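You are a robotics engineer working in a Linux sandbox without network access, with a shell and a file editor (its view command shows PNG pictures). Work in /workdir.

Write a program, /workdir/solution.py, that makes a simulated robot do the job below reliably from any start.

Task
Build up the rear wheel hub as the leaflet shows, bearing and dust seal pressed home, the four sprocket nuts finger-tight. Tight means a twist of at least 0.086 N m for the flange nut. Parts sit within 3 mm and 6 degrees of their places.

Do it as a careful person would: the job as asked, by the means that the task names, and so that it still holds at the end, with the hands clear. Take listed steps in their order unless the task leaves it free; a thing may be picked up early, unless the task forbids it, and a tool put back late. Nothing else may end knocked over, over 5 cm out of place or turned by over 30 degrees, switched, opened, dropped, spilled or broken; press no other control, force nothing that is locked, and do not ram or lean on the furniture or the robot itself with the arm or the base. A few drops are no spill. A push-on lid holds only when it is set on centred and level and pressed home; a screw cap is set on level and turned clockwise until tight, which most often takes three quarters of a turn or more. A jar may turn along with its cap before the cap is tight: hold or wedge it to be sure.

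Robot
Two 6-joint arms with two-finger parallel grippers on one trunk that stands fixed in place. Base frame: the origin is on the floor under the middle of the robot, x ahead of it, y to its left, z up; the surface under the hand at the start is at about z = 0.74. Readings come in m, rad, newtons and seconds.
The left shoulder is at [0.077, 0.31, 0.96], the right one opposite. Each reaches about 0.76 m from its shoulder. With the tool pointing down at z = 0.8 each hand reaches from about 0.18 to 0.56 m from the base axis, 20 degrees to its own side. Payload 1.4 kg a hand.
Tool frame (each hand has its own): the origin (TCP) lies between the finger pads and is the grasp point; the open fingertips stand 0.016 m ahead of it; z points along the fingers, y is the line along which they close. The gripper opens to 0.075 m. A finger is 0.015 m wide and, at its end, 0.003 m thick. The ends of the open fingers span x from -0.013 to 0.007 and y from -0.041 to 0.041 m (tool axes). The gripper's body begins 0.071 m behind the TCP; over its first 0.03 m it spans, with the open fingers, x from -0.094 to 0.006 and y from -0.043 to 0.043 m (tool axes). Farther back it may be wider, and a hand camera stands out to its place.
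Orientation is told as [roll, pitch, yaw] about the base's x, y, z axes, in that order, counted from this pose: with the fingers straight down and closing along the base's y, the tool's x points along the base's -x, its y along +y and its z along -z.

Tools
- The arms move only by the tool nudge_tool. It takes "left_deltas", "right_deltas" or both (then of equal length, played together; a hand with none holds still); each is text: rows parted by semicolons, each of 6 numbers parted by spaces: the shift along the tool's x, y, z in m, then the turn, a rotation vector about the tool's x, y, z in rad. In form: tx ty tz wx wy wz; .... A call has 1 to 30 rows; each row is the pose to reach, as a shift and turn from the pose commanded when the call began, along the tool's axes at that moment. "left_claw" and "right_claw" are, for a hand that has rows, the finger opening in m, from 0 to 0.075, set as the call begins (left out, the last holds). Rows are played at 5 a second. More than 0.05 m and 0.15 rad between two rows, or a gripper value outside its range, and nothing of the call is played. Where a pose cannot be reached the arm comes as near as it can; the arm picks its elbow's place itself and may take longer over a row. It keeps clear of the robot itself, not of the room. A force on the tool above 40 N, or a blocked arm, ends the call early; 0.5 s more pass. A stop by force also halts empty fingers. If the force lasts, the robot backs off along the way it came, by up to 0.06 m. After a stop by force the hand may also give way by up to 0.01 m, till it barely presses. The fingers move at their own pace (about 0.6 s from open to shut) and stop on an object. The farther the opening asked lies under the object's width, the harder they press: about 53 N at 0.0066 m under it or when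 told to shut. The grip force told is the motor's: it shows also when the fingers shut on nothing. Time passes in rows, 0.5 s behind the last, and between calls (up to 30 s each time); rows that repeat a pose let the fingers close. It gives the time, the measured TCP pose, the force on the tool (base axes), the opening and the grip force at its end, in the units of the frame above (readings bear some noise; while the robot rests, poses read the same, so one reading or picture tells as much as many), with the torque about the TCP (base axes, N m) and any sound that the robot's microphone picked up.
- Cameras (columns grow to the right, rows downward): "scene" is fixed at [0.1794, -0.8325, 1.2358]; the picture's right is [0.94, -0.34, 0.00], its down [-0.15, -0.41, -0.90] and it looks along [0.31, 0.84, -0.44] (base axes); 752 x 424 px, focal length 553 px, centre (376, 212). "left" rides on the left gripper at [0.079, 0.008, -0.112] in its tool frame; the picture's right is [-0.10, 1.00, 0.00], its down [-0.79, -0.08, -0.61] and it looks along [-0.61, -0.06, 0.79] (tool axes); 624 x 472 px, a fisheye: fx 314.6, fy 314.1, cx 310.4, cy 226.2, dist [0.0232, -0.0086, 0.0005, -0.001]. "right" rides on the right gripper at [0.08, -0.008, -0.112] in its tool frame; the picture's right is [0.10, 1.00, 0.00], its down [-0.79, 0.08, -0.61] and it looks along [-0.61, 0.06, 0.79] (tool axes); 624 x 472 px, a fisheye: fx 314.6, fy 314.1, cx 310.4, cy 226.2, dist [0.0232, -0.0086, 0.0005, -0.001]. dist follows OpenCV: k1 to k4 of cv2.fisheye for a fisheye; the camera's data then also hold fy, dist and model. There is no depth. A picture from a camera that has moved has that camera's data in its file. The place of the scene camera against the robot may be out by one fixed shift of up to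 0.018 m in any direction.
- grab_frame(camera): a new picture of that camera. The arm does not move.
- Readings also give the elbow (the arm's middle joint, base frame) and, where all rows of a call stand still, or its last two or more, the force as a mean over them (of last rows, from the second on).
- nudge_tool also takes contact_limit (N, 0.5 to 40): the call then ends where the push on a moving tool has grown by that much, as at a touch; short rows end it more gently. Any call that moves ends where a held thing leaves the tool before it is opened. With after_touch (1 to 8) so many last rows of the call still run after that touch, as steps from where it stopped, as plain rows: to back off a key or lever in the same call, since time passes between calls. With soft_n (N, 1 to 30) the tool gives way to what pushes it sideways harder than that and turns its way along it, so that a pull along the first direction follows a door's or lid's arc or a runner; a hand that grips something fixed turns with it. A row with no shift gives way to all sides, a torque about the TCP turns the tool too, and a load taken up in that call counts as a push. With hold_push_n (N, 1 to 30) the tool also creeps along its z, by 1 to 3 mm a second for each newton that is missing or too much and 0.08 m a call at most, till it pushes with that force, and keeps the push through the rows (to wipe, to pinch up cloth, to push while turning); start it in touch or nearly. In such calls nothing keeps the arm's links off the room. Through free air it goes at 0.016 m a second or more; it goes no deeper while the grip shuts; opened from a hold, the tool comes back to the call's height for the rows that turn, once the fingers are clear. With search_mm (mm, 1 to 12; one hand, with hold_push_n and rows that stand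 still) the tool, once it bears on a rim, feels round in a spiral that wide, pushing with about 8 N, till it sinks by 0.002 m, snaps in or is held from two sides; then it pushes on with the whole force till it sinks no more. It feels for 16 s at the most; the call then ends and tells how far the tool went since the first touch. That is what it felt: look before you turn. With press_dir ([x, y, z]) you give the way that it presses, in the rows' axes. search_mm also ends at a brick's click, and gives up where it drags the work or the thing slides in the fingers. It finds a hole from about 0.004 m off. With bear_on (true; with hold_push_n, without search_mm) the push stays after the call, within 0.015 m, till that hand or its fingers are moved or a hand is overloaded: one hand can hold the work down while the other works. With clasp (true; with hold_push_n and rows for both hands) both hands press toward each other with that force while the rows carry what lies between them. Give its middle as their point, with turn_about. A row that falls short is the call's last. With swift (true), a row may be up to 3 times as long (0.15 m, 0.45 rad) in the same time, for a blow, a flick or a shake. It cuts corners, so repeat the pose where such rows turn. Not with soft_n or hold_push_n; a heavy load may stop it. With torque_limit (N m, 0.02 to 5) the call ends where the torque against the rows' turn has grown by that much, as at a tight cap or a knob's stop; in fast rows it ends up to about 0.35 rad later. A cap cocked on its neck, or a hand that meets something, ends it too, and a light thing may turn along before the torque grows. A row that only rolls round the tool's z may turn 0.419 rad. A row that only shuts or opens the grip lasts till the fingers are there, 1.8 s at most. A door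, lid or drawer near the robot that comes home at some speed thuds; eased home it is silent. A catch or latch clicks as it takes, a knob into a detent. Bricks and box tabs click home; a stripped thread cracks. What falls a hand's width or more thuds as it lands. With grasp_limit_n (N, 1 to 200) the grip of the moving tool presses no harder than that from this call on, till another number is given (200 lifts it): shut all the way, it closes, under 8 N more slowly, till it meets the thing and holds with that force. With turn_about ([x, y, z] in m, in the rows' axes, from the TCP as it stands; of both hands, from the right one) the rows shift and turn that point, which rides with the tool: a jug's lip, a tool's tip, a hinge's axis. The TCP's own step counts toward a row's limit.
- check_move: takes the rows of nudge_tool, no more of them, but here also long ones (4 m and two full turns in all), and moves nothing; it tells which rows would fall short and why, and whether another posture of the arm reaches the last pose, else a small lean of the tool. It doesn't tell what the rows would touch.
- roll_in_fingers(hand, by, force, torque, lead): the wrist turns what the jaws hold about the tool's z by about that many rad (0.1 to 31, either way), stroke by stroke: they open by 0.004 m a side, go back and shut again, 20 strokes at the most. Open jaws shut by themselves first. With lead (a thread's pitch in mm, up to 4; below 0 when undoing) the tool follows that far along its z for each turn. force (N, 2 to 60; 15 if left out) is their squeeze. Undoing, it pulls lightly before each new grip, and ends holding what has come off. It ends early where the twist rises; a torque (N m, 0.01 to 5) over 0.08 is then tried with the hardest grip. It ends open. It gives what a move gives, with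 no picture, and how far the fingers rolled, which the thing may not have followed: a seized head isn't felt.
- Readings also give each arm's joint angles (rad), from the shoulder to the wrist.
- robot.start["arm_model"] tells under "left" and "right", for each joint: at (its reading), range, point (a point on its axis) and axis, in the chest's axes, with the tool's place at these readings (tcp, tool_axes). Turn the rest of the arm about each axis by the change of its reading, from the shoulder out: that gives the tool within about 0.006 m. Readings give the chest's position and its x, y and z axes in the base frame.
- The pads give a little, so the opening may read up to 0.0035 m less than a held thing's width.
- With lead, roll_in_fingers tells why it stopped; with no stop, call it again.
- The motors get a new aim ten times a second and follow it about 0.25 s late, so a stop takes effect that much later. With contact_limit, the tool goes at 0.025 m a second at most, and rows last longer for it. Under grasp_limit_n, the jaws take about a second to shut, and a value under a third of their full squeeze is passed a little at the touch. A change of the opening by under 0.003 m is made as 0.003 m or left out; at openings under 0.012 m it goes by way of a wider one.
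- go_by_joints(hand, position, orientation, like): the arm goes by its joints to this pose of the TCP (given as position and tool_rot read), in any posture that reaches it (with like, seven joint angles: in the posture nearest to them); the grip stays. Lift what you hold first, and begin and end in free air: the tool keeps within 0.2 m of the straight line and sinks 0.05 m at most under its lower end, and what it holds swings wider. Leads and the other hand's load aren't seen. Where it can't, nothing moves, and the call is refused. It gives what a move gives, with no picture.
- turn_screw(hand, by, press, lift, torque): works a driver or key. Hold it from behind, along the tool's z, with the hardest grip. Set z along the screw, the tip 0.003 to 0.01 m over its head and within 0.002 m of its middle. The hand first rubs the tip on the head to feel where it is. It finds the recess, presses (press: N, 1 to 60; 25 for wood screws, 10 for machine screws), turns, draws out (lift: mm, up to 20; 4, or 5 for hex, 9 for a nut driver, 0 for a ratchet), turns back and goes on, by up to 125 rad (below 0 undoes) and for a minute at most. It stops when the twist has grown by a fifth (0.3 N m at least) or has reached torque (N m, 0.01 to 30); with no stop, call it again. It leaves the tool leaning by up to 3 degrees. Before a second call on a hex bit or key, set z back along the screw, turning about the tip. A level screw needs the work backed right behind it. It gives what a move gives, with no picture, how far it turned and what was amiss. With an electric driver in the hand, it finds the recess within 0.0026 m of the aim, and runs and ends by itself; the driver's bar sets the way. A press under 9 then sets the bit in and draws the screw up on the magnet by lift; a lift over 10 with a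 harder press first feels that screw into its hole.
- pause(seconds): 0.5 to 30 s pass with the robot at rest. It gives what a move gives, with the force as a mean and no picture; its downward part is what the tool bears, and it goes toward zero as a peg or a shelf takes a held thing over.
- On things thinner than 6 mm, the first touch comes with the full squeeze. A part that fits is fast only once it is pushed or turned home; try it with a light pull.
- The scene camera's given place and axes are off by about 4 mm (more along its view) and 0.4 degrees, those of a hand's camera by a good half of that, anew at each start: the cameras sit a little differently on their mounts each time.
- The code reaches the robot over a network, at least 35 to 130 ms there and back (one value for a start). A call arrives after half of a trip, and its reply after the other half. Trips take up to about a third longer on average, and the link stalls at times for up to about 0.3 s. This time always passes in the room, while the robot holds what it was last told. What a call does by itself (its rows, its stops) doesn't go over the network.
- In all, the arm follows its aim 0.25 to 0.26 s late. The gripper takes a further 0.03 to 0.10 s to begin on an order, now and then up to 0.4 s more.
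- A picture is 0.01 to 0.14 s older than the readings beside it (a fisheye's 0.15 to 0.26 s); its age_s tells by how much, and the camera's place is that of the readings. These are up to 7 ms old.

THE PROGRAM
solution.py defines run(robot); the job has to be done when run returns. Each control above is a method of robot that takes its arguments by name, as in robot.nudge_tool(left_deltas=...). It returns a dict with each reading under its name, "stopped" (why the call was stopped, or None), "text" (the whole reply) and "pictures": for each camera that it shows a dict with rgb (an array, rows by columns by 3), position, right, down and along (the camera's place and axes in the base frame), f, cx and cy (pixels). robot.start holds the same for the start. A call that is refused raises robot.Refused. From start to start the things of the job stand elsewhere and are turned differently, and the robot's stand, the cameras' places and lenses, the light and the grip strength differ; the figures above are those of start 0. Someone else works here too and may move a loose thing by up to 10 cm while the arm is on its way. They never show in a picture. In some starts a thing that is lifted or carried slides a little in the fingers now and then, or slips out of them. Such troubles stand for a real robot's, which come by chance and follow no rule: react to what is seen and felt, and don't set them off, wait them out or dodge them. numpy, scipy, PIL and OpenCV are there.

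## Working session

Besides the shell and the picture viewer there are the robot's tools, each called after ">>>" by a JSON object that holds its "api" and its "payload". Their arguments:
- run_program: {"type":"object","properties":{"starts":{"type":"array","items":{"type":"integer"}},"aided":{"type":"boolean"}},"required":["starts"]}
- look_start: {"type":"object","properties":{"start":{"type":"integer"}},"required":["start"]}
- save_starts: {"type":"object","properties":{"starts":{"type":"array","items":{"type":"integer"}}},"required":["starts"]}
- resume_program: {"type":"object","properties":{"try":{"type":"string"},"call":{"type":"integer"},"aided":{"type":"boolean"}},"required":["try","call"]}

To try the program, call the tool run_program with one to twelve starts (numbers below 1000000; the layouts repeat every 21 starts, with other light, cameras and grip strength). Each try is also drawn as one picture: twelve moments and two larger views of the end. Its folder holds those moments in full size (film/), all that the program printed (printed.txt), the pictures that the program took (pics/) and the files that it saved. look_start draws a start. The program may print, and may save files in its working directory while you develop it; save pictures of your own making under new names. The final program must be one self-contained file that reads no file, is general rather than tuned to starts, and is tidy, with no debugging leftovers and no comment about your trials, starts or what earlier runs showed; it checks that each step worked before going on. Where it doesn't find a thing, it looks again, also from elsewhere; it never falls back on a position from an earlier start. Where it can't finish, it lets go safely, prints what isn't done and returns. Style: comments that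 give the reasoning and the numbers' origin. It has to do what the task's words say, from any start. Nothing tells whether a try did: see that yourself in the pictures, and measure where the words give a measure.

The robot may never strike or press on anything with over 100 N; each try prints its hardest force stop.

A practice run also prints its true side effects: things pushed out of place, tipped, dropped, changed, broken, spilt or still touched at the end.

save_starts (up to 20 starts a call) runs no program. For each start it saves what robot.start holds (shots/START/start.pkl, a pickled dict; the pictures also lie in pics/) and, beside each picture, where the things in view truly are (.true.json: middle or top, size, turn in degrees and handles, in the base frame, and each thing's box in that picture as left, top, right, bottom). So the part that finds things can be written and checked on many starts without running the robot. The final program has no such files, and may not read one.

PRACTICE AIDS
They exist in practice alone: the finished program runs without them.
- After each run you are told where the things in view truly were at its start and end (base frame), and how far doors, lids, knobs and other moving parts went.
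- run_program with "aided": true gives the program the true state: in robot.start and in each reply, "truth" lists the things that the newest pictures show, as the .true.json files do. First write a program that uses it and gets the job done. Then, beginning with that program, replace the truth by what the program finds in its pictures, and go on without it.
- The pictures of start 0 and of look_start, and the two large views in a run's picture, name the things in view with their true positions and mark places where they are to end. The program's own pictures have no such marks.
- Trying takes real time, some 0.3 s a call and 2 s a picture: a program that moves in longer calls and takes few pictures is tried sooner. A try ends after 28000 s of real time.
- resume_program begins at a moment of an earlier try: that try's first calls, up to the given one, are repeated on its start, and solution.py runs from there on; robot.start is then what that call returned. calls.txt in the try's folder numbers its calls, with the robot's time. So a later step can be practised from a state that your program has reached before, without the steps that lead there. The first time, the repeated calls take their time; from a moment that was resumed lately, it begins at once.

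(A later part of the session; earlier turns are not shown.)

```bash
cd /workdir && cat src/e_bench.py
```

```text
# ---------------------------------------------------------------- the kinds of parts

ALL_TURNS = np.array([turn(z=yaw) for yaw in np.arange(24) * 15 * DEG])
TILTS = np.array([turn(x, y) for x, y in itertools.product(np.linspace(-0.8, 0.8, 21), repeat=2)])
LEANS = tuple(np.arange(14) * 0.07)       # at 0.91 rad the camera comes down to the bench
SURE, DOUBTFUL = 0.6, 0.4        # shares of a shape's edges that match: on bare wood about 0.2 do
DRAB = ("plain", "grey", "black")
TIPS = 16 * MM                   # from the TCP to the fingertips


def round_grips(radius, z, width, angles, at=0):
    """Grips (x, y, height of the fingertips, yaw, width) that close along a radius of a circle about (at, 0)."""
    return [(at + radius * np.cos(a), radius * np.sin(a), z, a + side * np.pi / 2, width) for a in angles
            for side in (-1, 1)]


class Kind:
    """A sort of part.

    It looks alike in `turns` places round its axis (0: in all), and `discs` (x, y, radius, top) cover it. Its `weight`
    and the `squeeze` that it bears are in newtons; it lies `rest` millimetres over the bench.
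    """

    def __init__(self, name, shape, colour, grips, count=1, turns=0, discs=None, rough=(), weight=0.3,
                 rest=0, squeeze=200):
        self.name, self.shape, self.colour, self.count, self.turns = name, shape, colour, count, turns
        self.grips, self.rough, self.weight, self.rest, self.squeeze = grips, list(rough), weight, rest * MM, squeeze
        self.discs = np.array(discs or [(0, 0, shape.radius / MM, shape.height / MM)]) * MM
        self.radius = (length(self.discs[:, :2]) + self.discs[:, 2]).max()
        self.sort, self.postures, self.flips, self.sure = self, [self], [], SURE
        # How it looks in the fingers, and how far they may lean to lift it.
        self.gripped, self.leans = shape, LEANS
        self.hull = np.vstack([arc(radius, z, at=(x, y))[::3, :3] * MM for x, y, radius, top in self.discs / MM
                               for z in (0, top)])

    def may_fall(self, rotation, turns, discs, grips, flips, sure=SURE):
        """Adds a way to lie. Let go after one of the rotations `flips` (degrees, best first), it is nearer upright."""
        shape = Shape([self.shape.sharp], self.shape.solid, self.shape.barrels, self.shape.set_on_bench(rotation))
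        # Where the proper grips are out of reach, it is brought nearer by any grip across its middle.
        rough = [(0, 0, grips[0][2], yaw, np.ptp(apply(turn(z=-yaw), shape.points)[:, 1]) / MM, 1.0)
                 for yaw in ROUND[::3]]
        fallen = Kind(self.name, shape, self.colour, grips, turns=turns, discs=discs, squeeze=min(self.squeeze, 20),
                      rough=[grip for grip in rough if grip[4] < 60])
        fallen.sort, fallen.flips = self, [shape.set_on_bench(turn(*np.multiply(flip, DEG))) for flip in flips]
        fallen.sure = sure
        self.postures.append(fallen)

    def yaws(self):
        """The turns to start a fit from: so close that the part's rim moves by 7 mm from one to the next."""
        return np.arange(0, 2 * np.pi / self.turns - 0.01, min(7 * MM / self.radius, 20 * DEG)) if self.turns else [0.0]

    def likenesses(self):
        """The turns that leave the part as it is."""
        return ALL_TURNS[::len(ALL_TURNS) // self.turns if self.turns else 1]

    def askew(self, pose):
        """Whether a part at this pose can't be taken to stand level. The rack may tilt its sprocket."""
        return self.rest or pose[2, 2] < np.cos(4 * DEG)

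    def doubt(self, pose, across):
        """How far a part may be from where it is thought to be. A round one keeps the turn that it has been given."""
        return spread(across, 3, 3, 6) if self.askew(pose) else spread(across, 1.5, 0.4, 8 if self.turns else 0.1)

    def settled(self, pose, relief):
        """Where a part comes to rest that is let down at this pose: it tilts as long as that lowers its middle."""
        across, middle = np.linspace(-self.radius, self.radius, 21), self.shape.height / 2
        body = np.array([*itertools.product(across, across, np.linspace(0.3 * MM, 2 * middle - 0.3 * MM, 5))])
        if self.sort.radius < 0.015:
            # A stocky part lies flat in one of its ways.
            return levelled(pose, np.median(lookup(relief, apply(pose, body * 0.7))))
        poses = shift(*apply(pose, middle * UP)) @ TILTS @ upright(-middle * UP, yaw_of(pose))
        points = apply(poses, body[self.shape.contains(body)])
        lifts = (lookup(relief, points) - points[..., 2]).max(axis=1)
        best = (lifts + 0.15 * self.radius * length(TILTS[:, :2, 2])).argmin()
        return shift(z=lifts[best]) @ poses[best]

    @functools.cache
    def grasps(self, leans, rough):
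        """The tool's poses in the part's frame, with the width, the lean and a cost for each."""
        grasps = []
        for (x, y, z, yaw, width, *cost), lean in itertools.product(self.grips + self.rough * rough, leans):
            # The more the fingers lean, the more it is a corner, 6 mm off the axis, that grips and that is lowest.
            corner = 5.4 * np.sin(lean)
            tips = tool_pose(np.array([x, y, z + (6 - abs(corner)) * abs(np.sin(lean))]) * MM, yaw, lean)
            grasps.append((tips @ shift(x=-corner * MM, z=-TIPS), width * MM, lean, abs(lean) + sum(cost)))
        return [np.array(column) for column in zip(*grasps)]


ROUND, HALF_ROUND, QUARTERS = np.arange(36) * 10 * DEG, np.arange(18) * 10 * DEG, np.arange(4) * 90 * DEG
# The hub is drawn along by its wall, clear of the ribs and above the flange.
HUBS = Kind("hub", HUB, "grey", round_grips(58.4, 54, 4.2, np.add.outer(QUARTERS, np.arange(25, 66, 10) * DEG).ravel()),
            turns=4, discs=[(0, 0, 72, 50.3), (0, 0, 60.5, 62)], weight=0)
CARRIERS = Kind("carrier", CARRIER, "grey", round_grips(0, 27, 51.6, QUARTERS[:2]), turns=4,
                discs=[(0, 0, 58, 24), (0, 0, 49, 41)], weight=4.7)
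# The sprocket is wider than the fingers open, so they take it between bore and rim. It lies on a rack.
SPROCKETS = Kind("sprocket", SPROCKET, "black", round_grips(49.7, 1, 47.7, np.arange(16) * 22.5 * DEG), turns=4,
                 discs=[(0, 0, 74, 6)], weight=6.2, rest=9)
SPROCKETS.leans = LEANS[:3]      # leaning more, only the fingertips' corners hold the thin plate
# A damper is taken lightly, since it squashes, and across its middle, where it hangs level. Failing that it is taken
# by one lobe; out of reach, askew; at worst from corner to corner, which mostly just spins it round.
DAMPERS = Kind("damper", DAMPER, "black",
               round_grips(39.3, 14, 31.5, [0], -POCKET)
               + [(*grip, 0.35) for grip in round_grips(40, 15, 30.6, (-0.41, 0.41), -POCKET)],
               count=4, turns=1, squeeze=15, discs=[(1, 17.5, 21, 22), (1, -17.5, 21, 22)],
               rough=[(x, y, 12, yaw + skew, width, 0.45)
                      for x, y, _, yaw, width in round_grips(40, 0, 31, (-0.5, -0.3, 0.3, 0.5), -POCKET)
                      for skew in (-0.15, 0, 0.15)]
               + [(-7.5, side * 10.3, 12, side * 67 * DEG + yaw, 58, 1.1) for side in (-1, 1)
                  for yaw in QUARTERS[1::2]])
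DAMPERS.gripped = damper_shape(0.98)
# The bearing is taken high up. Let go less than 3 mm deep in its seat, it may tip and jam.
BEARINGS = Kind("bearing", BEARING, "red", round_grips(0, 8.5, 36.6, HALF_ROUND))
# The seal is soft; held by its wall it stays round.
SEALS = Kind("seal", SEAL, "green", round_grips(16, 2.5, 8, ROUND), squeeze=12)
TUBES = Kind("tube", TUBE, "black", round_grips(0, 21, 18.9, HALF_ROUND))
COLLARS = Kind("collar", COLLAR, "plain", round_grips(0, 12, 22.4, HALF_ROUND))
# A nut is taken by the upper half of its flats, well clear of the flange.
NUTS = Kind("nut", NUT, "brass", round_grips(0, 6.5, 13, np.arange(3) * np.pi / 3), count=4, turns=6, squeeze=30)
NUTS.sure = 0.53                 # its edges are faint on the wood, but nothing else has its colour
# Large parts come first, so that no small one is made out in a piece of a large one.
KINDS = [HUBS, CARRIERS, SPROCKETS, DAMPERS, BEARINGS, SEALS, TUBES, COLLARS, NUTS]
# The carrier with sprocket, nuts and seal fixed to it is lifted by the 6 mm of its boss that stand out.
UNITS = Kind("carrier", UNIT, "black", round_grips(0, 31.8, 51.6, QUARTERS[:2]), turns=4,
             discs=[(0, 0, 74, 30.3), (0, 0, 54, 42.3)], weight=11.5)
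UNITS.leans = LEANS[:2]

# How a part may lie that has slipped out of the fingers. Taken with the fingers leaning one way and let go with them
# leaning the other, it turns by a right angle or so; the rest it falls by itself, or it takes a second go.
FLIP_LEANS = tuple(np.arange(-8, 14) * 0.07)
TUBES.may_fall(turn(y=90 * DEG), 2, [(x, 0, 12.6, 19) for x in (-8.5, 8.5)],
               [(x, 0, 3, yaw, 18.9) for x in (-6, 0) for yaw in (0, np.pi)],
               [(0, 85, 0), (0, 74, 0)])
COLLARS.may_fall(turn(y=90 * DEG), 2, [(0, 0, 15.5, 22.4)],
                 [(x, 0, 5, yaw, 22.4) for x in (0, 3) for yaw in (0, np.pi)],
                 [(0, -80, 0), (0, -66, 0)], sure=0.5)
NUTS.may_fall(turn(y=100 * DEG), 1, [(0, 0, 10, 17)], [(x, 0, 3, yaw, 15.5) for x in (0, 2) for yaw in (0, np.pi)],
              [(0, -85, 0), (0, -70, 0)], sure=0.53)
NUTS.may_fall(turn(y=np.pi), 6, [(0, 0, 8.6, 12)], [(0, 0, 5, yaw, 17) for yaw in (0, np.pi)], [(0, 85, 0), (0, 68, 0)])
# Upside down, a damper is taken by one lobe and stood on the other. From its outer or inner side or either end,
# it is tipped toward its bridge.
DAMPERS.may_fall(turn(y=np.pi), 1, [(0, 17.5, 21, 22), (0, -17.5, 21, 22)],
                 round_grips(40, 13, 30.6, (np.pi - 0.5, np.pi + 0.5), POCKET),
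                 [angle * np.array([side * np.cos(0.5), -np.sin(0.5), 0]) for angle in (105, 95, 85)
                  for side in (-1, 1)])
for SPIN, TOP, PLACES in ((0, 36, (-14, 14)), (180, 36, (-14, 14)), (135, 52, (-13,)), (-135, 52, (13,))):
    DAMPERS.may_fall(turn(y=90 * DEG) @ turn(z=SPIN * DEG), 1, [(0, y, 16, TOP) for y in (-20, 0, 20)],
                     [(0, y, TOP - 16, yaw, 22) for y in PLACES for yaw in QUARTERS[1::2]],
                     [(0, -55, 0), (0, -45, 0)], sure=0.68)


class Part:
    def __init__(self, kind, pose):
        self.kind, self.shape, self.pose, self.level = kind, kind.shape, pose, TABLE
        self.fitted, self.fast = False, False        # whether it is in its place, and whether it holds there
        self.jammed = False                          # whether it is still to be taken out of that place

    def discs(self):
        """Rows of x, y, radius and the height of the top, on the bench."""
        tops = apply(self.pose, self.kind.discs[:, [0, 1, 3]])
        return np.c_[tops[:, :2], self.kind.discs[:, 2], tops[:, 2]]


# ---------------------------------------------------------------- the bench and what lies on it

CELL = 2.5 * MM
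GRID = np.stack(np.meshgrid(np.arange(0.2, 0.96, CELL), np.arange(-0.7, 0.7, CELL), indexing="ij"), -1)


def disc(radius):
    return cv2.getStructuringElement(cv2.MORPH_ELLIPSE, (2 * round(radius / CELL) + 1,) * 2)


def lookup(chart, points):
    cells = np.clip(np.round((points[..., :2] - GRID[0, 0]) / CELL).astype(int), 0, np.array(chart.shape) - 1)
    return chart[cells[..., 0], cells[..., 1]]


def largest_patch(mask):
    """The convex hull of a mask's largest patch."""
    count, patches, sizes, _ = cv2.connectedComponentsWithStats(mask)
    hull = np.zeros_like(mask)
    if count > 1:
        cv2.fillConvexPoly(hull, cv2.convexHull(cv2.findNonZero(np.uint8(patches == 1 + sizes[1:, -1].argmax()))), 1)
    return hull


def stencil(kind, yaw):
    """Weights that count the cells under a part for it and those just round it against it."""
    half = round(kind.radius / CELL) + 5
    inside = np.zeros((2 * half + 1,) * 2, np.uint8)
    corners = np.round(apply(turn(z=yaw), kind.hull)[:, 1::-1] / CELL * 16).astype(np.int32) + 16 * half
    cv2.fillConvexPoly(inside, cv2.convexHull(corners), 1, shift=4)
    inside, around = cv2.erode(inside, disc(CELL)), cv2.dilate(inside, disc(4 * CELL)) - inside
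    return inside / inside.sum() - 0.7 * around / around.sum()


class Bench:
    def __init__(self):
        self.kinds, self.parts = KINDS, []
        self.lost = []                               # kinds and last places of parts that have yet to be looked for
        self.dropped = set()                         # the kinds of which one may have fallen over
        self.hints = []                              # places where something was seen that may be a missing part
        # How far each cell lies inside the bench's free top; until that is seen, inside what both hands reach.
        self.margin = np.min((0.24, 0.35) - abs(GRID - (0.54, 0)), axis=-1)
        # The leaflet's ends in y and its foot as a polynomial in y. Until it is seen, it is taken to be near and wide.
        self.leaflet = -1.0, 1.0, [0.0, 0.62]

    def all(self, kind):
        return [part for part in self.parts if part.kind.sort is kind]

    def missing(self):
        return [kind for kind in self.kinds if len(self.all(kind)) < kind.count]

    def hear(self, sound):
        """A push fit snaps as it takes and pops as it lets go. It is the bearing that pops; it may snap back."""
        for part in self.all(SEALS) * (sound == "snap") + self.all(BEARINGS):
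            if part.fitted and part.fast != (sound == "snap"):
                part.fast = not part.fast
                break

    def unite(self, carrier):
        """Takes the carrier and all that sits on it for one loose part."""
        united = {part.kind for part in self.parts if part.fitted} - {HUBS, TUBES, BEARINGS, DAMPERS}
        self.kinds = [UNITS] + [kind for kind in self.kinds if kind not in united]
        self.parts = [part for part in self.parts if part is carrier or part.kind not in united]
        carrier.kind, carrier.shape, carrier.fitted, carrier.jammed = UNITS, UNIT, False, True

    def around(self, pose, *but):
        """The parts, as (shape, pose), that are near enough to hide something at this pose."""
        return [(part.shape, part.pose) for part in self.parts
                if part not in but and length(part.pose[:2, 3] - pose[:2, 3]) < part.kind.radius + 0.1]

    def votes(self, views, colour, z, farthest, *but):
        """For each cell at height z: how many views show it in this colour, and how many free of known parts."""
        shown, seen = np.zeros((2, *GRID.shape[:2]), np.float32)
        for view in views:
            unexplained = np.uint8(view.past_hand)
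            for part in set(self.parts) - set(but):
                corners = np.int32(np.round(view.project(apply(part.pose, part.kind.hull))))
                cv2.fillConvexPoly(unexplained, cv2.convexHull(corners), 0)
            unexplained = cv2.erode(unexplained, np.ones((7, 7)))
            pixels = np.float32(view.project(np.dstack([GRID, np.full(GRID.shape[:2], z)])))
            near = length(GRID - view.eye[:2]) < farthest
            shown += near * cv2.remap(unexplained * view.colours[colour], pixels, None, cv2.INTER_NEAREST)
            seen += near * cv2.remap(unexplained, pixels, None, cv2.INTER_NEAREST)
        return shown, seen

    def best_views(self, views, kind, pose, *but):
        """The views that show most of a part at this pose, the best first."""
        shown = []
        for view in views:
            if view.in_frame(view.project(apply(pose, kind.hull))).mean() > 0.75:
                free = view.seen_edges(kind.shape, pose, self.around(pose, *but))
                whole = view.seen_edges(kind.shape, pose, (), past_hand=False)
                extents = [view.trace(edges, pose)[3].sum() for edges in (free, whole)]
                if extents[0] > 0.6 * extents[1]:
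                    shown.append((extents[0], view))
        return [view for _, view in sorted(shown, key=lambda pair: -pair[0])]

    def refine(self, view, shape, guess, doubt, pixels, *but, yaws=(0,), reach=5):
        """The best fit of a shape within so many pixels of `guess`, from a start at each of these further turns."""
        others, fits = self.around(guess, *but), []
        for yaw in yaws:
            start = guess @ turn(z=yaw)
            # The slide gives a direction; the range is that which departs least from the guess, above all in height.
            ray = view.slide(shape, start, pixels, others)[:3, 3] - view.eye
            weighted = ray / doubt[:3] ** 2
            start = rigid(start[:3, :3], view.eye + ray * (weighted @ (guess[:3, 3] - view.eye)) / (weighted @ ray))
            fits.append(view.fit(shape, start, doubt, others, reach))
        return best_fit(fits)

    def patches(self, views, kind, height=0.0):
        """Where a patch of this kind's colour and size stands out, as (score, pose), the likeliest first.

        On the bench the known parts are left out; at a height over it they are the background.
        """
        level, beneath = TABLE + (height or kind.rest), self.parts if height else []
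        colour = "grey" if height and kind.colour == "plain" else kind.colour
        shown, seen = self.votes(views, colour, level + kind.shape.height / 2, 0.45, *beneath)
        # Floor and leaflet are grey and black too: along their borders nothing stands out.
        share = np.where(self.margin > 0, shown / (seen + 0.3), colour in DRAB)
        yaws = kind.yaws()[::2] if kind.turns == 1 else [0.0]
        scores = np.array([cv2.filter2D(share, -1, stencil(kind, yaw)) for yaw in yaws])
        scores *= (self.margin > 0) & (self.gaps(GRID, *beneath) > 0.5 * kind.discs[0, 2])
        while scores.max() > 0.28:
            index, *cell = np.unravel_index(scores.argmax(), scores.shape)
            yield scores.max(), upright((*GRID[tuple(cell)], level), yaws[index])
            scores *= length(GRID - GRID[tuple(cell)]) > (0.02 if height else max(kind.radius, 0.02))

    def identify(self, views, kinds, guess, *but):
        """The part, of one of these kinds, that best explains two views near `guess`, and how well it matches."""
        found = []
        for view in self.best_views(views, kinds[0], guess, *but)[:2]:
            for kind in kinds:
                # A damper's patch tells which way it lies, though not which is its front; unless it stands on end.
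                lengthwise = kind.sort is DAMPERS and kind.shape.height < 0.04
                yaws = np.add.outer([0, np.pi], [-0.2, 0, 0.2]).ravel() if lengthwise else kind.yaws()
                pixels = 24 if kind.shape.height > 0.04 else 12
                found.append(self.refine(view, kind.shape, guess, kind.doubt(guess, 8), pixels, *but, yaws=yaws))
                # The straight outline of a fallen part also fits into corners between other things.
                core = apply(found[-1].pose, (kind.shape.points + kind.shape.points.mean(axis=0)) / 2)
                if kind.flips and view.shows(kind.colour, core) < 0.55:
                    found[-1].match /= 2
        if not found:
            return None, 0
        fits = np.reshape(found, (-1, len(kinds))).T
        evidence = [sum(fit.extent * (fit.match - kind.sure + 0.2) for fit in each) for kind, each in zip(kinds, fits)]
        best = best_fit(fits[np.argmax(evidence)])
        LOG("identify", views, kinds, guess, fits, evidence)
        return Part(kinds[np.argmax(evidence)], best.pose), best.match

    def search(self, views):
        """Adds the missing parts that these views show."""
        self.hints = []
        for kind in self.missing():
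            for score, guess in itertools.islice(self.patches(views, kind), 6 if kind.radius > 0.03 else 20):
                # The more ways a part may lie, the sooner something else fits: only a clear patch may be a fallen part.
                postures = kind.postures if kind in self.dropped and score > 0.4 else [kind]
                part, match = self.identify(views, postures, guess)
                LOG("patch", kind.name, guess[:2, 3], float(score), float(match))
                # Along the bench's edge the floor passes for a grey or black part, but not for a coloured one.
                free = (part and lookup(self.margin, part.pose[:2, 3]) >= 3 * MM * (kind.colour in DRAB)
                        and self.gaps(part.pose[:2, 3]) > 0.5 * kind.discs[0, 2])
                if free and match > part.kind.sure:
                    self.parts.append(part)
                elif lookup(self.margin, guess[:2, 3]) > 0.015:
                    self.hints.append((score, kind, guess[:2, 3]))
                if kind not in self.missing():
                    break

    def search_aloft(self, views, kind, place, least):
        """Adds and returns a part that lies or leans on others near a place, if it matches by at least so much."""
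        def new(pose):
            return (length(pose[:2, 3] - place) < kind.radius + 0.09
                    and all(length(other.pose[:2, 3] - pose[:2, 3]) > 0.012 for other in self.all(kind)))

        relief, guesses = self.relief(), []
        for height in np.arange(0.01, relief.max() - TABLE + 0.01, 0.015):
            for score, guess in itertools.islice(self.patches(views, kind, height), 7):
                pose = kind.settled(guess, relief)
                if abs(pose[2, 3] - guess[2, 3]) < 0.012 and pose[2, 3] > TABLE + 2 * MM and new(pose):
                    guesses.append((score, pose))
        for score, pose in sorted(guesses, key=lambda pair: -pair[0])[:8]:
            # A better place gives a better tilt, and that a better place.
            for _ in range(3):
                part, _ = self.identify(views, kind.postures, pose)
                pose = part.kind.settled(part.pose, relief) if part else pose
            if part and new(pose):
                part.level, part.pose = max(pose[2, 3], TABLE + MM), part.pose if part.kind.askew(pose) else pose
                matches = [self.resight(view, part, 8) for view in views]
                LOG("aloft", part, float(score), matches, views)
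                if np.mean(matches) > least and min(matches) > DOUBTFUL + 0.1:
                    self.parts.append(part)
                    return part
        return None

    def resight(self, view, part, pixels):
        """Takes a loose part's place from this view. Returns how well it matched there."""
        kind = part.kind
        guess = part.pose if kind.askew(part.pose) else levelled(part.pose, part.level)
        yaws = [0]
        if kind.sort is NUTS and pixels > 5:
            yaws = np.array([0, -20, 20]) * DEG      # its flats show only from close by
        elif kind.turns == 4 and pixels > 12:
            yaws = QUARTER_TURN                      # a large part may have turned as it was dragged
        fit = self.refine(view, part.shape, guess, kind.doubt(guess, 0.4 * pixels), pixels, part, yaws=yaws)
        if fit.match > DOUBTFUL:
            part.pose = fit.pose if kind.askew(guess) else levelled(fit.pose, fit.pose[2, 3])
        LOG("sight", part, view, fit.match, guess)
        return fit.match

    def rectify(self, view, part):
        """From afar a small part may seem to lie in another way. Returns whether this close view puts that right."""
        sort = part.kind.sort
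        if sort in self.dropped and sort.radius < 0.02 and part.level == TABLE:
            other, match = self.identify([view], sort.postures, part.pose, part)
            if match > DOUBTFUL + 0.05 and other.kind is not part.kind:
                part.kind, part.shape, part.pose = other.kind, other.shape, other.pose
                return True
        return False

    def lose(self, part):
        self.parts.remove(part)
        self.lost.append((part.kind.sort, part.pose[:2, 3]))
        self.dropped.add(part.kind.sort)

    def review(self, view, *but):
        """Checks the loose parts near the hand, and strikes out those that are no longer where they were."""
        for part in [part for part in self.parts if not part.fitted and part.level == TABLE and part not in but]:
            near = length(part.pose[:2, 3] - view.tool[:2, 3]) < 0.1 + part.kind.radius
            if near and self.best_views([view], part.kind, part.pose, part):
                if self.resight(view, part, 12) < DOUBTFUL - 0.07:
                    self.lose(part)

    def discs(self, *but):
        return np.vstack([np.zeros((0, 4))] + [part.discs() for part in self.parts if part not in but])

    def gaps(self, places, *but):
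        """How far these places lie from the nearest part."""
        gaps = (length(places[..., :2] - (x, y)) - radius for x, y, radius, _ in self.discs(*but))
        return functools.reduce(np.minimum, gaps, 1.0)

    def obstacles(self, *but):
        """The parts' discs, and one for each lost part, which may lie on top of its neighbours."""
        discs = self.discs(*but)
        for kind, place in self.lost:
            tops = discs[length(discs[:, :2] - place) < discs[:, 2] + kind.radius, 3]
            discs = np.vstack([discs, (*place, kind.radius + 0.02, tops.max(initial=TABLE) + kind.shape.height)])
        return discs

    def relief(self, *but):
        """The height of the bench, or of the parts on it, at each cell."""
        relief = np.full(GRID.shape[:2], TABLE)
        for part in set(self.parts) - set(but):
            near = length(GRID - part.pose[:2, 3]) < part.kind.radius
            for z in np.arange(part.pose[2, 3] + 0.5 * MM, part.discs()[:, 3].max() + MM, MM):
                inside = part.shape.contains(apply(inverse(part.pose), np.insert(GRID[near], 2, z, axis=1)))
                relief[near] = np.maximum(relief[near], inside * (z + 0.5 * MM))
        return relief

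    def chart(self, views):
        """Finds the bench's top from where the views show wood, and on it the leaflet from where they show paper."""
        wood, seen = self.votes(views, "wood", TABLE, 0.6)
        paper, _ = self.votes(views, "grey", TABLE, 0.6)
        top = largest_patch(cv2.erode(np.uint8(wood > 0.6 * seen), disc(CELL)))
        paper = top * (paper > 0.5 * seen) * (wood < 0.15 * seen)
        for operation, radius in ((cv2.MORPH_CLOSE, 0.005), (cv2.MORPH_OPEN, 0.015), (cv2.MORPH_CLOSE, 0.04)):
            paper = cv2.morphologyEx(paper, operation, disc(radius))
        paper = largest_patch(paper)
        if paper.any():
            # Of the leaning leaflet only the foot is seen where it is.
            columns = np.flatnonzero(paper.any(axis=0))
            x, y = GRID[paper.argmax(axis=0)[columns], columns].T
            foot = np.polyfit(y[len(y) // 5:-len(y) // 5], x[len(y) // 5:-len(y) // 5], 1)
            ends = y[x < np.polyval(foot, y) + 0.03]
            self.leaflet = ends.min(), ends.max(), foot
        # No finger reaches 0.8 m from its shoulder.
        reached = np.max([0.8 - length(GRID - shoulder[:2]) for shoulder in SHOULDERS.values()], axis=0)
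        self.margin = np.min([cv2.distanceTransform(top, cv2.DIST_L2, 5) * CELL, reached,
                              self.off_leaflet(np.dstack([GRID, np.full(top.shape, TABLE)]))], axis=0)

    def off_leaflet(self, points):
        """How far points are from the leaflet. It leans back by some 30 degrees; 24 are allowed for."""
        right, left, foot = self.leaflet
        x, y, z = np.moveaxis(points, -1, 0)
        beside, before = np.maximum(right - y, y - left), 0.91 * (np.polyval(foot, y) + 0.45 * (z - TABLE) - x)
        return np.maximum(beside, before) - 4 * MM

    def clearance(self, points, *but):
        """For each set of points: how near it comes to the leaflet or a part."""
        least = self.off_leaflet(points).min(axis=-1)
        for x, y, radius, top in self.obstacles(*but):
            gaps = np.maximum(length(points[..., :2] - (x, y)) - radius, points[..., 2] - top)
            least = np.minimum(least, gaps.min(axis=-1))
        return least

    def skyline(self):
        """The height of the highest part; that of the hub, if it is yet to be found."""
        return max(TABLE + HUB.height, self.obstacles()[:, 3].max(initial=0))
```

```bash
cd /workdir && cat src/g_job.py | sed -n 1,420p
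```

```text
# ---------------------------------------------------------------- the job

Plan = collections.namedtuple("Plan", "cost hand part grasp width goal")
# Heights of a part's foot over that of its base (the hub, later the carrier), in mm: at home, resting on the rim of its
# hole, where it is let down to, and below which it may be let go, if no more than `astray`. Small parts first feel for
# the rim, `aside` from the hole. The seal's rubber clings to the rim while it is held, and drops in once it is let go.
# In its place a part matches its picture by at least `match`; a bare stud half matches a nut.
Seat = collections.namedtuple("Seat", "home rim low inside aside astray match", defaults=(0, 4, DOUBTFUL))
SEATS = {TUBES: Seat(15, 49.7, 42, 46.5, 5), BEARINGS: Seat(50, 61.5, 52, 58.8, 5), DAMPERS: Seat(38, 62, 46, 57),
         CARRIERS: Seat(45.5, 61.5, 45, 50), UNITS: Seat(45.5, 61.5, 45, 50), SPROCKETS: Seat(24.3, 41, 38, 40.2),
         NUTS: Seat(30.3, 41, 37, 39.9, 6.5, astray=2, match=SURE), SEALS: Seat(29, 37, 32, 38.5, astray=1.3),
         COLLARS: Seat(29, 36, 29, 33, 5, match=0.52)}
HOVER = 5.5                      # how many mm over the rim a part is lined up
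# A hole takes a part from 1.5 mm off. If the pictures mislead by more, landing at these shifts makes up for it.
DITHER = np.array([(0, 0), (0, 0), (1.3, 0), (-1.3, 0), (0, 1.3), (0, -1.3)]) * MM
POCKETS = [turn(z=yaw + np.pi / 4) @ shift(POCKET * MM) for yaw in QUARTERS]
CROSSWISE = [shift(*np.array(STUDS[index]) * MM) for index in (0, 2, 1, 3)]
# Places to look at, on each hand's side.
SURVEY = [(0.4, 0.45), (0.64, 0.45), (0.68, 0.16), (0.54, 0.02), (0.4, 0.13)]
TRIES = 12                       # how often a step is begun before it is given up
NUT_RANGE = 0.42                 # within this of a shoulder, upright fingers reach all studs of the hub
PITCH, STROKE, NUT_CLAW = 1.25 * MM, 120 * DEG, 22 * MM
# How far apart the fingertips stand to press on a part, and the forces that they try. Above 40 N the robot stops.
PUSH_FIT = (4, *range(10, 39, 4))
PRESSES = {TUBES: (0.012, (3, 6)), BEARINGS: (0.027, PUSH_FIT), DAMPERS: (0.03, (3, 6)), CARRIERS: (0.042, (4, 10, 16)),
           UNITS: (0.042, (4, 10)), SPROCKETS: (0.06, (3, 6)), SEALS: (0.028, PUSH_FIT), COLLARS: (0.014, (3, 8, 14))}
# Pushes (down, x, y) that rock the carrier to and fro, too lightly to slide the hub on the bench.
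ROCKING = [(12, 0, 0)] + [(12, side * force * np.cos(way), side * force * np.sin(way))
                          for force in (6, 9, 11) for way in np.arange(4) * np.pi / 4 for side in (1, -1)]


class Job:
    def __init__(self, robot):
        self.bench, readings = Bench(), dict(robot.start)
        self.refusal = robot.Refused
        self.hands = [Hand(robot, side, readings, self.bench) for side in SHOULDERS]
        self.base = None             # the part that the next ones are lined up with
        self.base_yaw = 0.0          # its turn as last seen with nothing in the way
        self.base_seen = True        # whether the last look at it found it
        self.site = None             # where the hub is to be built up
        self.rack = None             # where the sprocket's rack is, and where the sprocket is to be drawn to
        self.latest = None, None     # the part that was last put in, and its place
        self.pending = None          # the same, as long as it may not be home yet

    def use(self, hand):
        """Gets the other hand out of the way."""
        for other in self.hands:
            if other is not hand:
                other.park()
        return hand

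    def nearest_hand(self, place):
        return min(self.hands, key=lambda hand: hand.range(place))

    # -- getting to know the arms and the bench

    def get_bearings(self):
        self.bench.parts, calibration, views = [], Calibration(self.hands), []
        for hand in self.hands:
            hand.errors = np.zeros(len(ERROR_SIZES))
            views += [self.use(hand).look_at((x, y * np.sign(SHOULDERS[hand.side][1]), TABLE), (0.33, 0.38, 0.44))
                      for x, y in SURVEY]
        for view in views[::2]:
            calibration.add_fingers(view)
        hub = self.spot_hub(views, calibration)
        for hand in self.hands[::-1]:
            views += self.circle_hub(self.use(hand), hub, calibration)
        self.map_bench(views, hub)
        # Parts to both sides of the hub extend the calibration over the bench.
        for part in self.bench.all(CARRIERS) + self.bench.all(DAMPERS):
            for view in self.bench.best_views(views, part.kind, part.pose, part)[:8]:
                fit = self.bench.refine(view, part.shape, part.pose, spread(10, 10, 5, 8), 8, part)
                if fit.match > SURE:
                    calibration.add(view, fit, part)
        misses = calibration.solve()
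        LOG("cal", np.percentile(misses, (50, 75, 90, 100)), len(misses))
        # With six values each, sightings that agree have squared misses of up to some 20.
        if np.percentile(misses, 95) > 50:
            raise Setback("the pictures don't agree on where the arms are")
        self.map_bench(views, hub)
        # If someone has moved the hub meanwhile, an arm's first views don't show it where its last ones do.
        for first in views[:len(SURVEY)], views[len(SURVEY):2 * len(SURVEY)]:
            for view in self.bench.best_views(first, HUBS, hub.pose, hub)[:1]:
                if view.fit(HUB, hub.pose, spread(2, 2, 1, 1), self.bench.around(hub.pose, hub)).match < SURE - 0.05:
                    raise Setback("the hub has moved while the arms were calibrated on it")
        LOG("missing", [kind.name for kind in self.bench.missing()], self.bench.leaflet)
        # Nothing is to be stood on a part that has been overlooked.
        for kind in self.bench.missing():
            self.look_for(kind, kind.count)
        LOG("missing", [kind.name for kind in self.bench.missing()])

    def spot_hub(self, views, calibration):
        """Finds the hub while the cameras' places are still degrees off."""
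        found = []
        for view in sorted(views, key=lambda view: abs(view.eye[1])):
            for _, guess in itertools.islice(self.bench.patches([view], HUBS), 4):
                if self.bench.best_views([view], HUBS, guess):
                    found.append((view.seek(HUB, guess, 30), view))
            if found and max(fit.match for fit, _ in found) > SURE:
                fit, view = max(found, key=lambda pair: pair[0].match)
                self.base = Part(HUBS, fit.pose)
                self.bench.parts.append(self.base)
                calibration.add(view, fit, self.base)
                calibration.solve()
                return self.base
        raise Setback("the hub isn't to be seen")

    def circle_hub(self, hand, hub, calibration):
        """Looks at the hub from postures that differ as much as they can, and calibrates the arm on it."""
        for farthest, lean in ((0.3, 0.65), (0.35, 0.75), (0.45, 0.85)):
            poses = hand.vantages(hub.pose[:3, 3] + 0.05 * UP, np.arange(0.2, farthest + 0.01, 0.05),
                                  (-1.1, -0.55, 0, 0.55, 1.1), (-0.8, 0, 0.8))
            poses = poses[(poses[:, 2, 3] > TABLE + 0.135) & (poses[:, 2, 2] < -np.cos(lean))]
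            if len(poses) > 15:
                break
        joints, order, views = hand.solve(poses) * [2, 2, 2, 1.5, 1.5, 0.7], [0], []
        while len(order) < min(8, len(poses)):
            order.append(length(joints[:, None] - joints[order]).min(axis=1).argmax())
        for pose in poses[sorted(order, key=lambda index: joints[index, 5]) if len(poses) else []]:
            hand.travel(pose, 0.05, rest=4)
            view = hand.look()
            fit = view.seek(HUB, hub.pose, 60)
            LOG("circle", hand.side, fit.match, offset(hub.pose, fit.pose))
            if fit.match > SURE:
                calibration.add(view, fit, hub)
                calibration.add_fingers(view)
                calibration.solve()
                views.append(view)
        if len(views) < 3:
            raise Setback("too few views of the hub")
        return views

    def map_bench(self, views, hub):
        for view in views:
            view.locate()
        self.bench.parts = [hub]
        self.bench.chart(views)
        self.bench.search(views)
        self.rack = next(([part.pose[:2, 3]] * 2 for part in self.bench.all(SPROCKETS)), None)

    def look_for(self, kind, count, last=None, looks=30):
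        """Looks until so many parts of a kind are known: where one was last or may be, then ever farther away."""
        anywhere = [np.array([x, y]) for x in (0.4, 0.55, 0.7) for y in np.arange(-0.6, 0.55, 0.16)]
        anywhere.sort(key=lambda place: -self.bench.gaps(place) if last is None else length(place - last))
        views, seen, distances = [], [], (0.22 if kind.radius < 0.02 else 0.26, 0.3, 0.35, 0.42)
        while len(self.bench.all(kind)) < count:
            hints = [place for _, which, place in sorted(self.bench.hints, key=lambda hint: -hint[0])
                     if which is kind and (last is None or length(place - last) < 0.2)]
            places = [place for place in [last] + hints + anywhere
                      if place is not None and all(length(place - done) > 0.04 for done in seen)]
            if not places or len(seen) == looks:
                return False
            seen.append(places[0])
            try:
                views.append(self.use(self.nearest_hand(places[0])).look_at((*places[0], TABLE), distances))
            except Setback as setback:
                print("Setback:", setback)
                continue
            self.bench.review(views[-1])
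            self.bench.search(views[-3:])
            LOG("find", kind.name, places[0], [kind.name for kind in self.bench.missing()])
        return True

    def look_aloft(self, kind, place, least):
        """Looks from two sides for a part that has fallen onto others near this place. Returns whether it is there."""
        known = len(self.bench.all(kind))
        if self.bench.gaps(place) < kind.radius + 0.06:
            hand, point = self.use(self.nearest_hand(place)), (*place, TABLE + HUB.height)
            views = [hand.look_at(point, (0.2, 0.24, 0.28, 0.34), swing) for swing in (0.8, -0.8)]
            self.bench.search(views)
            part = len(self.bench.all(kind)) == known and self.bench.search_aloft(views, kind, place, least)
            if part and self.mislaid(kind):
                if length(offset(self.base.pose @ self.latest[1], part.pose)[:2]) < 2.5 * MM:
                    self.resume(part)
        return len(self.bench.all(kind)) > known

    def mislaid(self, kind):
        """Whether the part that was last put in is of this kind, and has been missed in its place."""
        part, _ = self.latest
        return part and part.kind is kind and part not in self.bench.parts

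    def resume(self, part):
        """Takes that part to be in its place after all."""
        part.fitted, self.pending, self.latest = True, (part, self.latest[1]), (None, None)

    def look_for_lost(self):
        """A part that lies where it isn't known might be knocked over, so it is looked for at once."""
        while self.bench.lost:
            kind, place = self.bench.lost[0]
            count = min(len(self.bench.all(kind)) + 1, kind.count)
            try:
                # Among other parts much matches by chance: at first only a clear find counts there.
                if not self.look_for(kind, count, place, 1) and not self.look_aloft(kind, place, SURE + 0.04):
                    self.look_for(kind, count, place, 6)
            finally:
                self.bench.lost.pop(0)

    def find(self, kind):
        """The parts of a kind that are still to be fitted; at least one."""
        self.look_for_lost()
        if not self.look_for(kind, sum(part.fitted for part in self.bench.all(kind)) + 1):
            if not self.look_aloft(kind, self.base.pose[:2, 3], SURE - 0.08) and self.mislaid(kind):
                self.bench.parts.append(self.latest[0])
                self.resume(self.latest[0])
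            raise Setback(f"no {kind.name} lies on the bench")
        return [part for part in self.bench.all(kind) if not part.fitted]

    # -- making room

    def in_the_way(self, sites):
        """For each loose part: whether it keeps the hub from being drawn to each of these sites."""
        start, blocking = self.base.pose[:2, 3], {}
        for part in self.bench.parts:
            if part is not self.base:
                gaps = [np.minimum(off_line(disc[:2], start, sites) - 0.012, length(sites - disc[:2]) - 0.02) - disc[2]
                        for disc in part.discs()]
                blocking[part] = np.min(gaps, axis=0) < HUBS.radius
        return blocking

    def choose_site(self):
        """A place where one hand reaches all studs upright and the other as many as can be, with little in the way."""
        awkward = [part.pose[:2, 3] for part in self.bench.parts if part.kind in (HUBS, NUTS, CARRIERS, SPROCKETS)]
        main = self.nearest_hand(np.mean(awkward, axis=0))
        other = self.hands[1 - self.hands.index(main)]
        inside = self.bench.margin[::2, ::2] > 0.06
        sites, margins = GRID[::2, ::2][inside], self.bench.margin[::2, ::2][inside]
        costs = (200 * np.maximum(main.range(sites) - NUT_RANGE + 0.005, 0)
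                 + 25 * np.maximum(other.range(sites) - 0.46, 0)
                 + 60 * np.maximum(0.08 - margins, 0) + 2 * length(sites - self.base.pose[:2, 3]))
        costs += sum(blocks * (1 + part.kind.weight / 3) for part, blocks in self.in_the_way(sites).items())
        self.site = sites[costs.argmin()]
        LOG("site", self.site, costs.min(), self.base.pose[:2, 3])

    def spots(self, part):
        """Free places for a part in all its turns, as costs and poses; those near the hub's site cost least."""
        # A part that is tipped out needs room to fall.
        places, radius = GRID[::8, ::8], part.kind.radius + 0.02 * bool(part.kind.flips)
        room = np.minimum(self.bench.gaps(places, part),
                          off_line(places, self.base.pose[:2, 3], self.site) - HUBS.radius - 0.015) - radius
        if self.rack is not None and part.kind is not SPROCKETS:
            room = np.minimum(room, off_line(places, *self.rack) - radius - 0.11)
        edge, way = self.bench.margin[::8, ::8] - radius, length(places - part.pose[:2, 3])
        far = np.min([hand.range(places) + max(hand.range(self.site) - 0.48, 0) * 2 for hand in self.hands], axis=0)
        costs = (6 * np.maximum(far - 0.44, 0) + 15 * np.maximum(0.05 - room, 0) + 10 * np.maximum(0.05 - edge, 0)
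                 + 0.5 * way)
        free = (room > 0.02) & (edge > 0.012) & (way > 0.04) & (far < 0.68)
        spins = ALL_TURNS[::2]
        poses = np.array([upright((*place, TABLE)) @ spins for place in places[free]]).reshape(-1, 4, 4)
        return np.repeat(costs[free], len(spins)), poses

    def plans(self, hands, part, starts, goals, extra=0, leans=LEANS, rough=False):
        """From each pose in `starts`, the easiest way to bring a part to one of the goals, which may cost `extra`.

        For a part that is slid, each goal is a row of poses along its way.
        """
        ways = goals.reshape(len(goals), -1, 4, 4)
        grasps, widths, leans, prices = part.kind.grasps(leans, rough)
        # Over a part that lies on others the fingers can't keep clear of those. They only go where they dig in least.
        aloft, but = part.level > TABLE, [part]
        if aloft:
            relief = self.bench.relief(part)
            but += [other for other in self.bench.parts
                    if length(other.pose[:2, 3] - part.pose[:2, 3]) < other.kind.radius + part.kind.radius]
        plans = [Plan(np.inf, *[None] * 5)] * len(starts)
        for hand in hands:
            def taking(picks):
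                poses = starts[:, None] @ grasps[picks]
                return (hand.effort(poses, widths[picks] + GAP, 0.03, *but) + 0.4 * hand.blinded(poses, *but)
                        + 0.25 * hand.repeats(poses)
                        + (100 * hand.digs(poses, widths[picks] + GAP, relief) if aloft else 0))

            def putting(picks):
                efforts = hand.effort(ways[:, :, None] @ grasps[picks], widths[picks] + 0.01, 0.02, *but)
                return (efforts.max(axis=1).T + extra).T

            # The end with the fewer poses tells which grasps of each lean are worth trying at the other.
            costs = prices + (taking if len(starts) < len(goals) else putting)(slice(None)).min(axis=0)
            few = 200 // max(len(starts), len(goals)) + 3
            picks = [index for value in set(leans)
                     for index in np.argsort(np.where(leans == value, costs, np.inf))[:few]
                     if leans[index] == value and np.isfinite(costs[index])]
            if picks:
                ends = putting(picks)
                for start, totals in enumerate(taking(picks) + prices[picks] + ends.min(axis=0)):
                    best = totals.argmin()
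                    if totals[best] < plans[start].cost:
                        plans[start] = Plan(totals[best], hand, part, grasps[picks[best]], widths[picks[best]],
                                            ways[ends[:, best].argmin(), -1])
        return plans

    def best_move(self, part, goals, costs, leans):
        """The easiest plan that takes a part to one of many goals, trying the cheapest goals first."""
        starts = part.pose @ part.kind.likenesses() if part.kind.flips else part.pose[None]
        for best in np.array_split(costs.argsort(), len(costs) // 500 + 1) if len(costs) else []:
            plans = self.plans(self.hands, part, starts, goals[best], costs[best], leans, rough=True)
            plan, start = min(zip(plans, starts), key=lambda pair: pair[0].cost)
            if plan.hand:
                part.pose = start
                return plan
        return None

    def slide(self, part, goals, costs):
        """Drags a heavy part to one of these goals that no other part keeps it from. Returns whether it could."""
        runs = offset(part.pose, goals) * [1, 1, 0, 0, 0, 1]
        ways = np.array([[moved(part.pose, run * share) for share in (0.25, 0.5, 0.75, 1)] for run in runs])
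        room = min(self.bench.gaps(part.pose[:2, 3], part), part.kind.radius + 0.008)
        free = self.bench.gaps(ways[..., :2, 3], part).min(axis=1) > room - MM
        plan = self.best_move(part, ways[free], costs[free], LEANS)
        if plan:
            LOG("drag", plan)
            self.use(plan.hand).take(part, plan.grasp, plan.width)
            plan.hand.drag(plan.goal)
        return bool(plan)

    def set_aside(self, part, onward=None, depth=2):
        """Moves a part to a free place from where `onward` costs little, and turns it over if it has fallen.

        If it can't be lifted, it is dragged or raked nearer, or its nearest neighbour is moved.
        """
        costs, goals = self.spots(part)
        if part.kind.flips:
            flipped = np.concatenate([shift(z=2 * MM) @ goals @ flip for flip in part.kind.flips])
            prices = np.add.outer(np.linspace(0, 0.5, len(part.kind.flips)), costs).ravel()
            plan = self.best_move(part, flipped, prices, FLIP_LEANS)
            if plan:
                LOG("flip", plan)
                self.use(plan.hand).take(part, plan.grasp, plan.width)
                return plan.hand.tip_out(plan.goal)
        elif onward and len(goals):
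            # A light part may get there in several moves.
            dearest = np.inf if part.kind is SPROCKETS else 2.5
            costs += 1.5 * np.minimum([plan.cost for plan in onward(part, goals)], dearest)
        plan, hand = self.best_move(part, goals, costs, part.kind.leans), self.nearest_hand(part.pose[:2, 3])
        if plan:
            LOG("ferry", plan)
            self.use(plan.hand).take(part, plan.grasp, plan.width)
            return plan.hand.set_down(plan.goal)
        lane = [part.pose[:2, 3]] * 2
        if part.kind is SPROCKETS and len(goals):
            unturned = abs(offset(part.pose, goals)[:, 5]) < 0.3
            if self.slide(part, goals[unturned], costs[unturned]):
                return None
            lane = self.rack = [lane[0], goals[costs.argmin(), :2, 3]]
        elif hand.range(lane[0]) > 0.62 and self.use(hand).rake(part):
            return None
        gaps = {other: off_line(other.pose[:2, 3], *lane) - other.kind.radius for other in self.bench.parts
                if other is not part and other is not self.base and not other.fitted}
        # What lies farther off than the hand is long can't be what hinders it.
        if not depth or min(gaps.values(), default=1) > part.kind.radius + 0.15:
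            raise Setback(f"no way to take the {part.kind.name}")
        return self.set_aside(min(gaps, key=gaps.get), None, depth - 1)

    def draw_hub_near(self):
        """The hub stands beyond the reach of upright fingers, so it is slid to the front of the bench."""
        self.base, = self.find(HUBS)
        self.choose_site()
        hub, tolerance = self.base, 8 * MM
        for _ in range(14):
            self.look_for_lost()
            blocking = [part for part, blocks in self.in_the_way(self.site).items() if blocks]
            if length(hub.pose[:2, 3] - self.site) < tolerance:
                hub.fitted = True
                return
            if blocking:
                self.set_aside(min(blocking, key=lambda part: part.kind.weight + part.pose[0, 3]))
                continue
            yaws = np.arange(-2, 3) * 0.3
            # The soft arm trails by some 7 mm as it drags.
            way, tolerance = self.site - hub.pose[:2, 3], tolerance + 3 * MM
            goals = np.array([upright((*self.site + way / length(way) * 7 * MM, TABLE), yaw_of(hub.pose) + yaw)
                              for yaw in yaws])
            if not self.slide(hub, goals, 0.3 * abs(yaws)):
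                raise Setback("no way to take hold of the hub")
        raise Setback("the hub doesn't get to its place")

    # -- putting parts in

    def fitted(self):
        return [part for part in self.bench.parts if part.fitted]

    def see_base(self, view, pixels, *held):
        """Takes the base's pose from a view, and that of the parts on it along with it."""
        base, fitted = self.base, self.fitted()
        riders = [part for part in fitted
                  if part is not base and (part.kind is not SPROCKETS or base.shape is not CROWN)]
        if UNIT in [shape for shape, _ in held] + [part.shape for part in riders]:
            return               # It covers the hub.

        def others(pose):
            change = pose @ inverse(base.pose)
            return [(part.shape, change @ part.pose) for part in riders] + self.bench.around(pose, *fitted) + list(held)

        def fit_from(start):
            return view.fit(base.shape, start, spread(3, 2, 0.6, 0.5 if held else 3), others(start), reach=5)

        # A held part hides the studs or ribs that tell the turn.
        guess = upright((*base.pose[:2, 3], base.level), self.base_yaw if held else yaw_of(base.pose))
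        fit = best_fit(map(fit_from, (guess, view.slide(base.shape, guess, pixels, others(guess)))))
        if not held:
            if fit.match < DOUBTFUL + 0.1:
                fit = best_fit([fit, view.seek(base.shape, guess, 130)])
            fits = [fit] + [fit_from(upright((*fit.pose[:2, 3], base.level), yaw_of(guess) + yaw))
                            for yaw in QUARTER_TURN]
            # Ribs or studs that match add at least 0.05; where they are covered, the turn is let be.
            # A fit that tilts is a chance match.
            fit = max(fits, key=lambda fit: fit.match - 0.025 * (abs(offset(guess, fit.pose)[5]) > 3 * DEG)
                      - (fit.pose[2, 2] < np.cos(5 * DEG)))
        LOG("base", view, fit, others(fit.pose), held)
        self.base_seen = fit.match > DOUBTFUL
        if not self.base_seen:
            raise Setback("the hub isn't where it was")
        self.base_yaw = self.base_yaw if held else yaw_of(fit.pose)
        change = fit.pose @ inverse(base.pose)
        for part in fitted:
            part.pose = change @ part.pose

    def visit(self, hand, pose, opening):
        """Looks at the base from above this pose of the tool on it. The two arms see it some millimetres apart."""
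```

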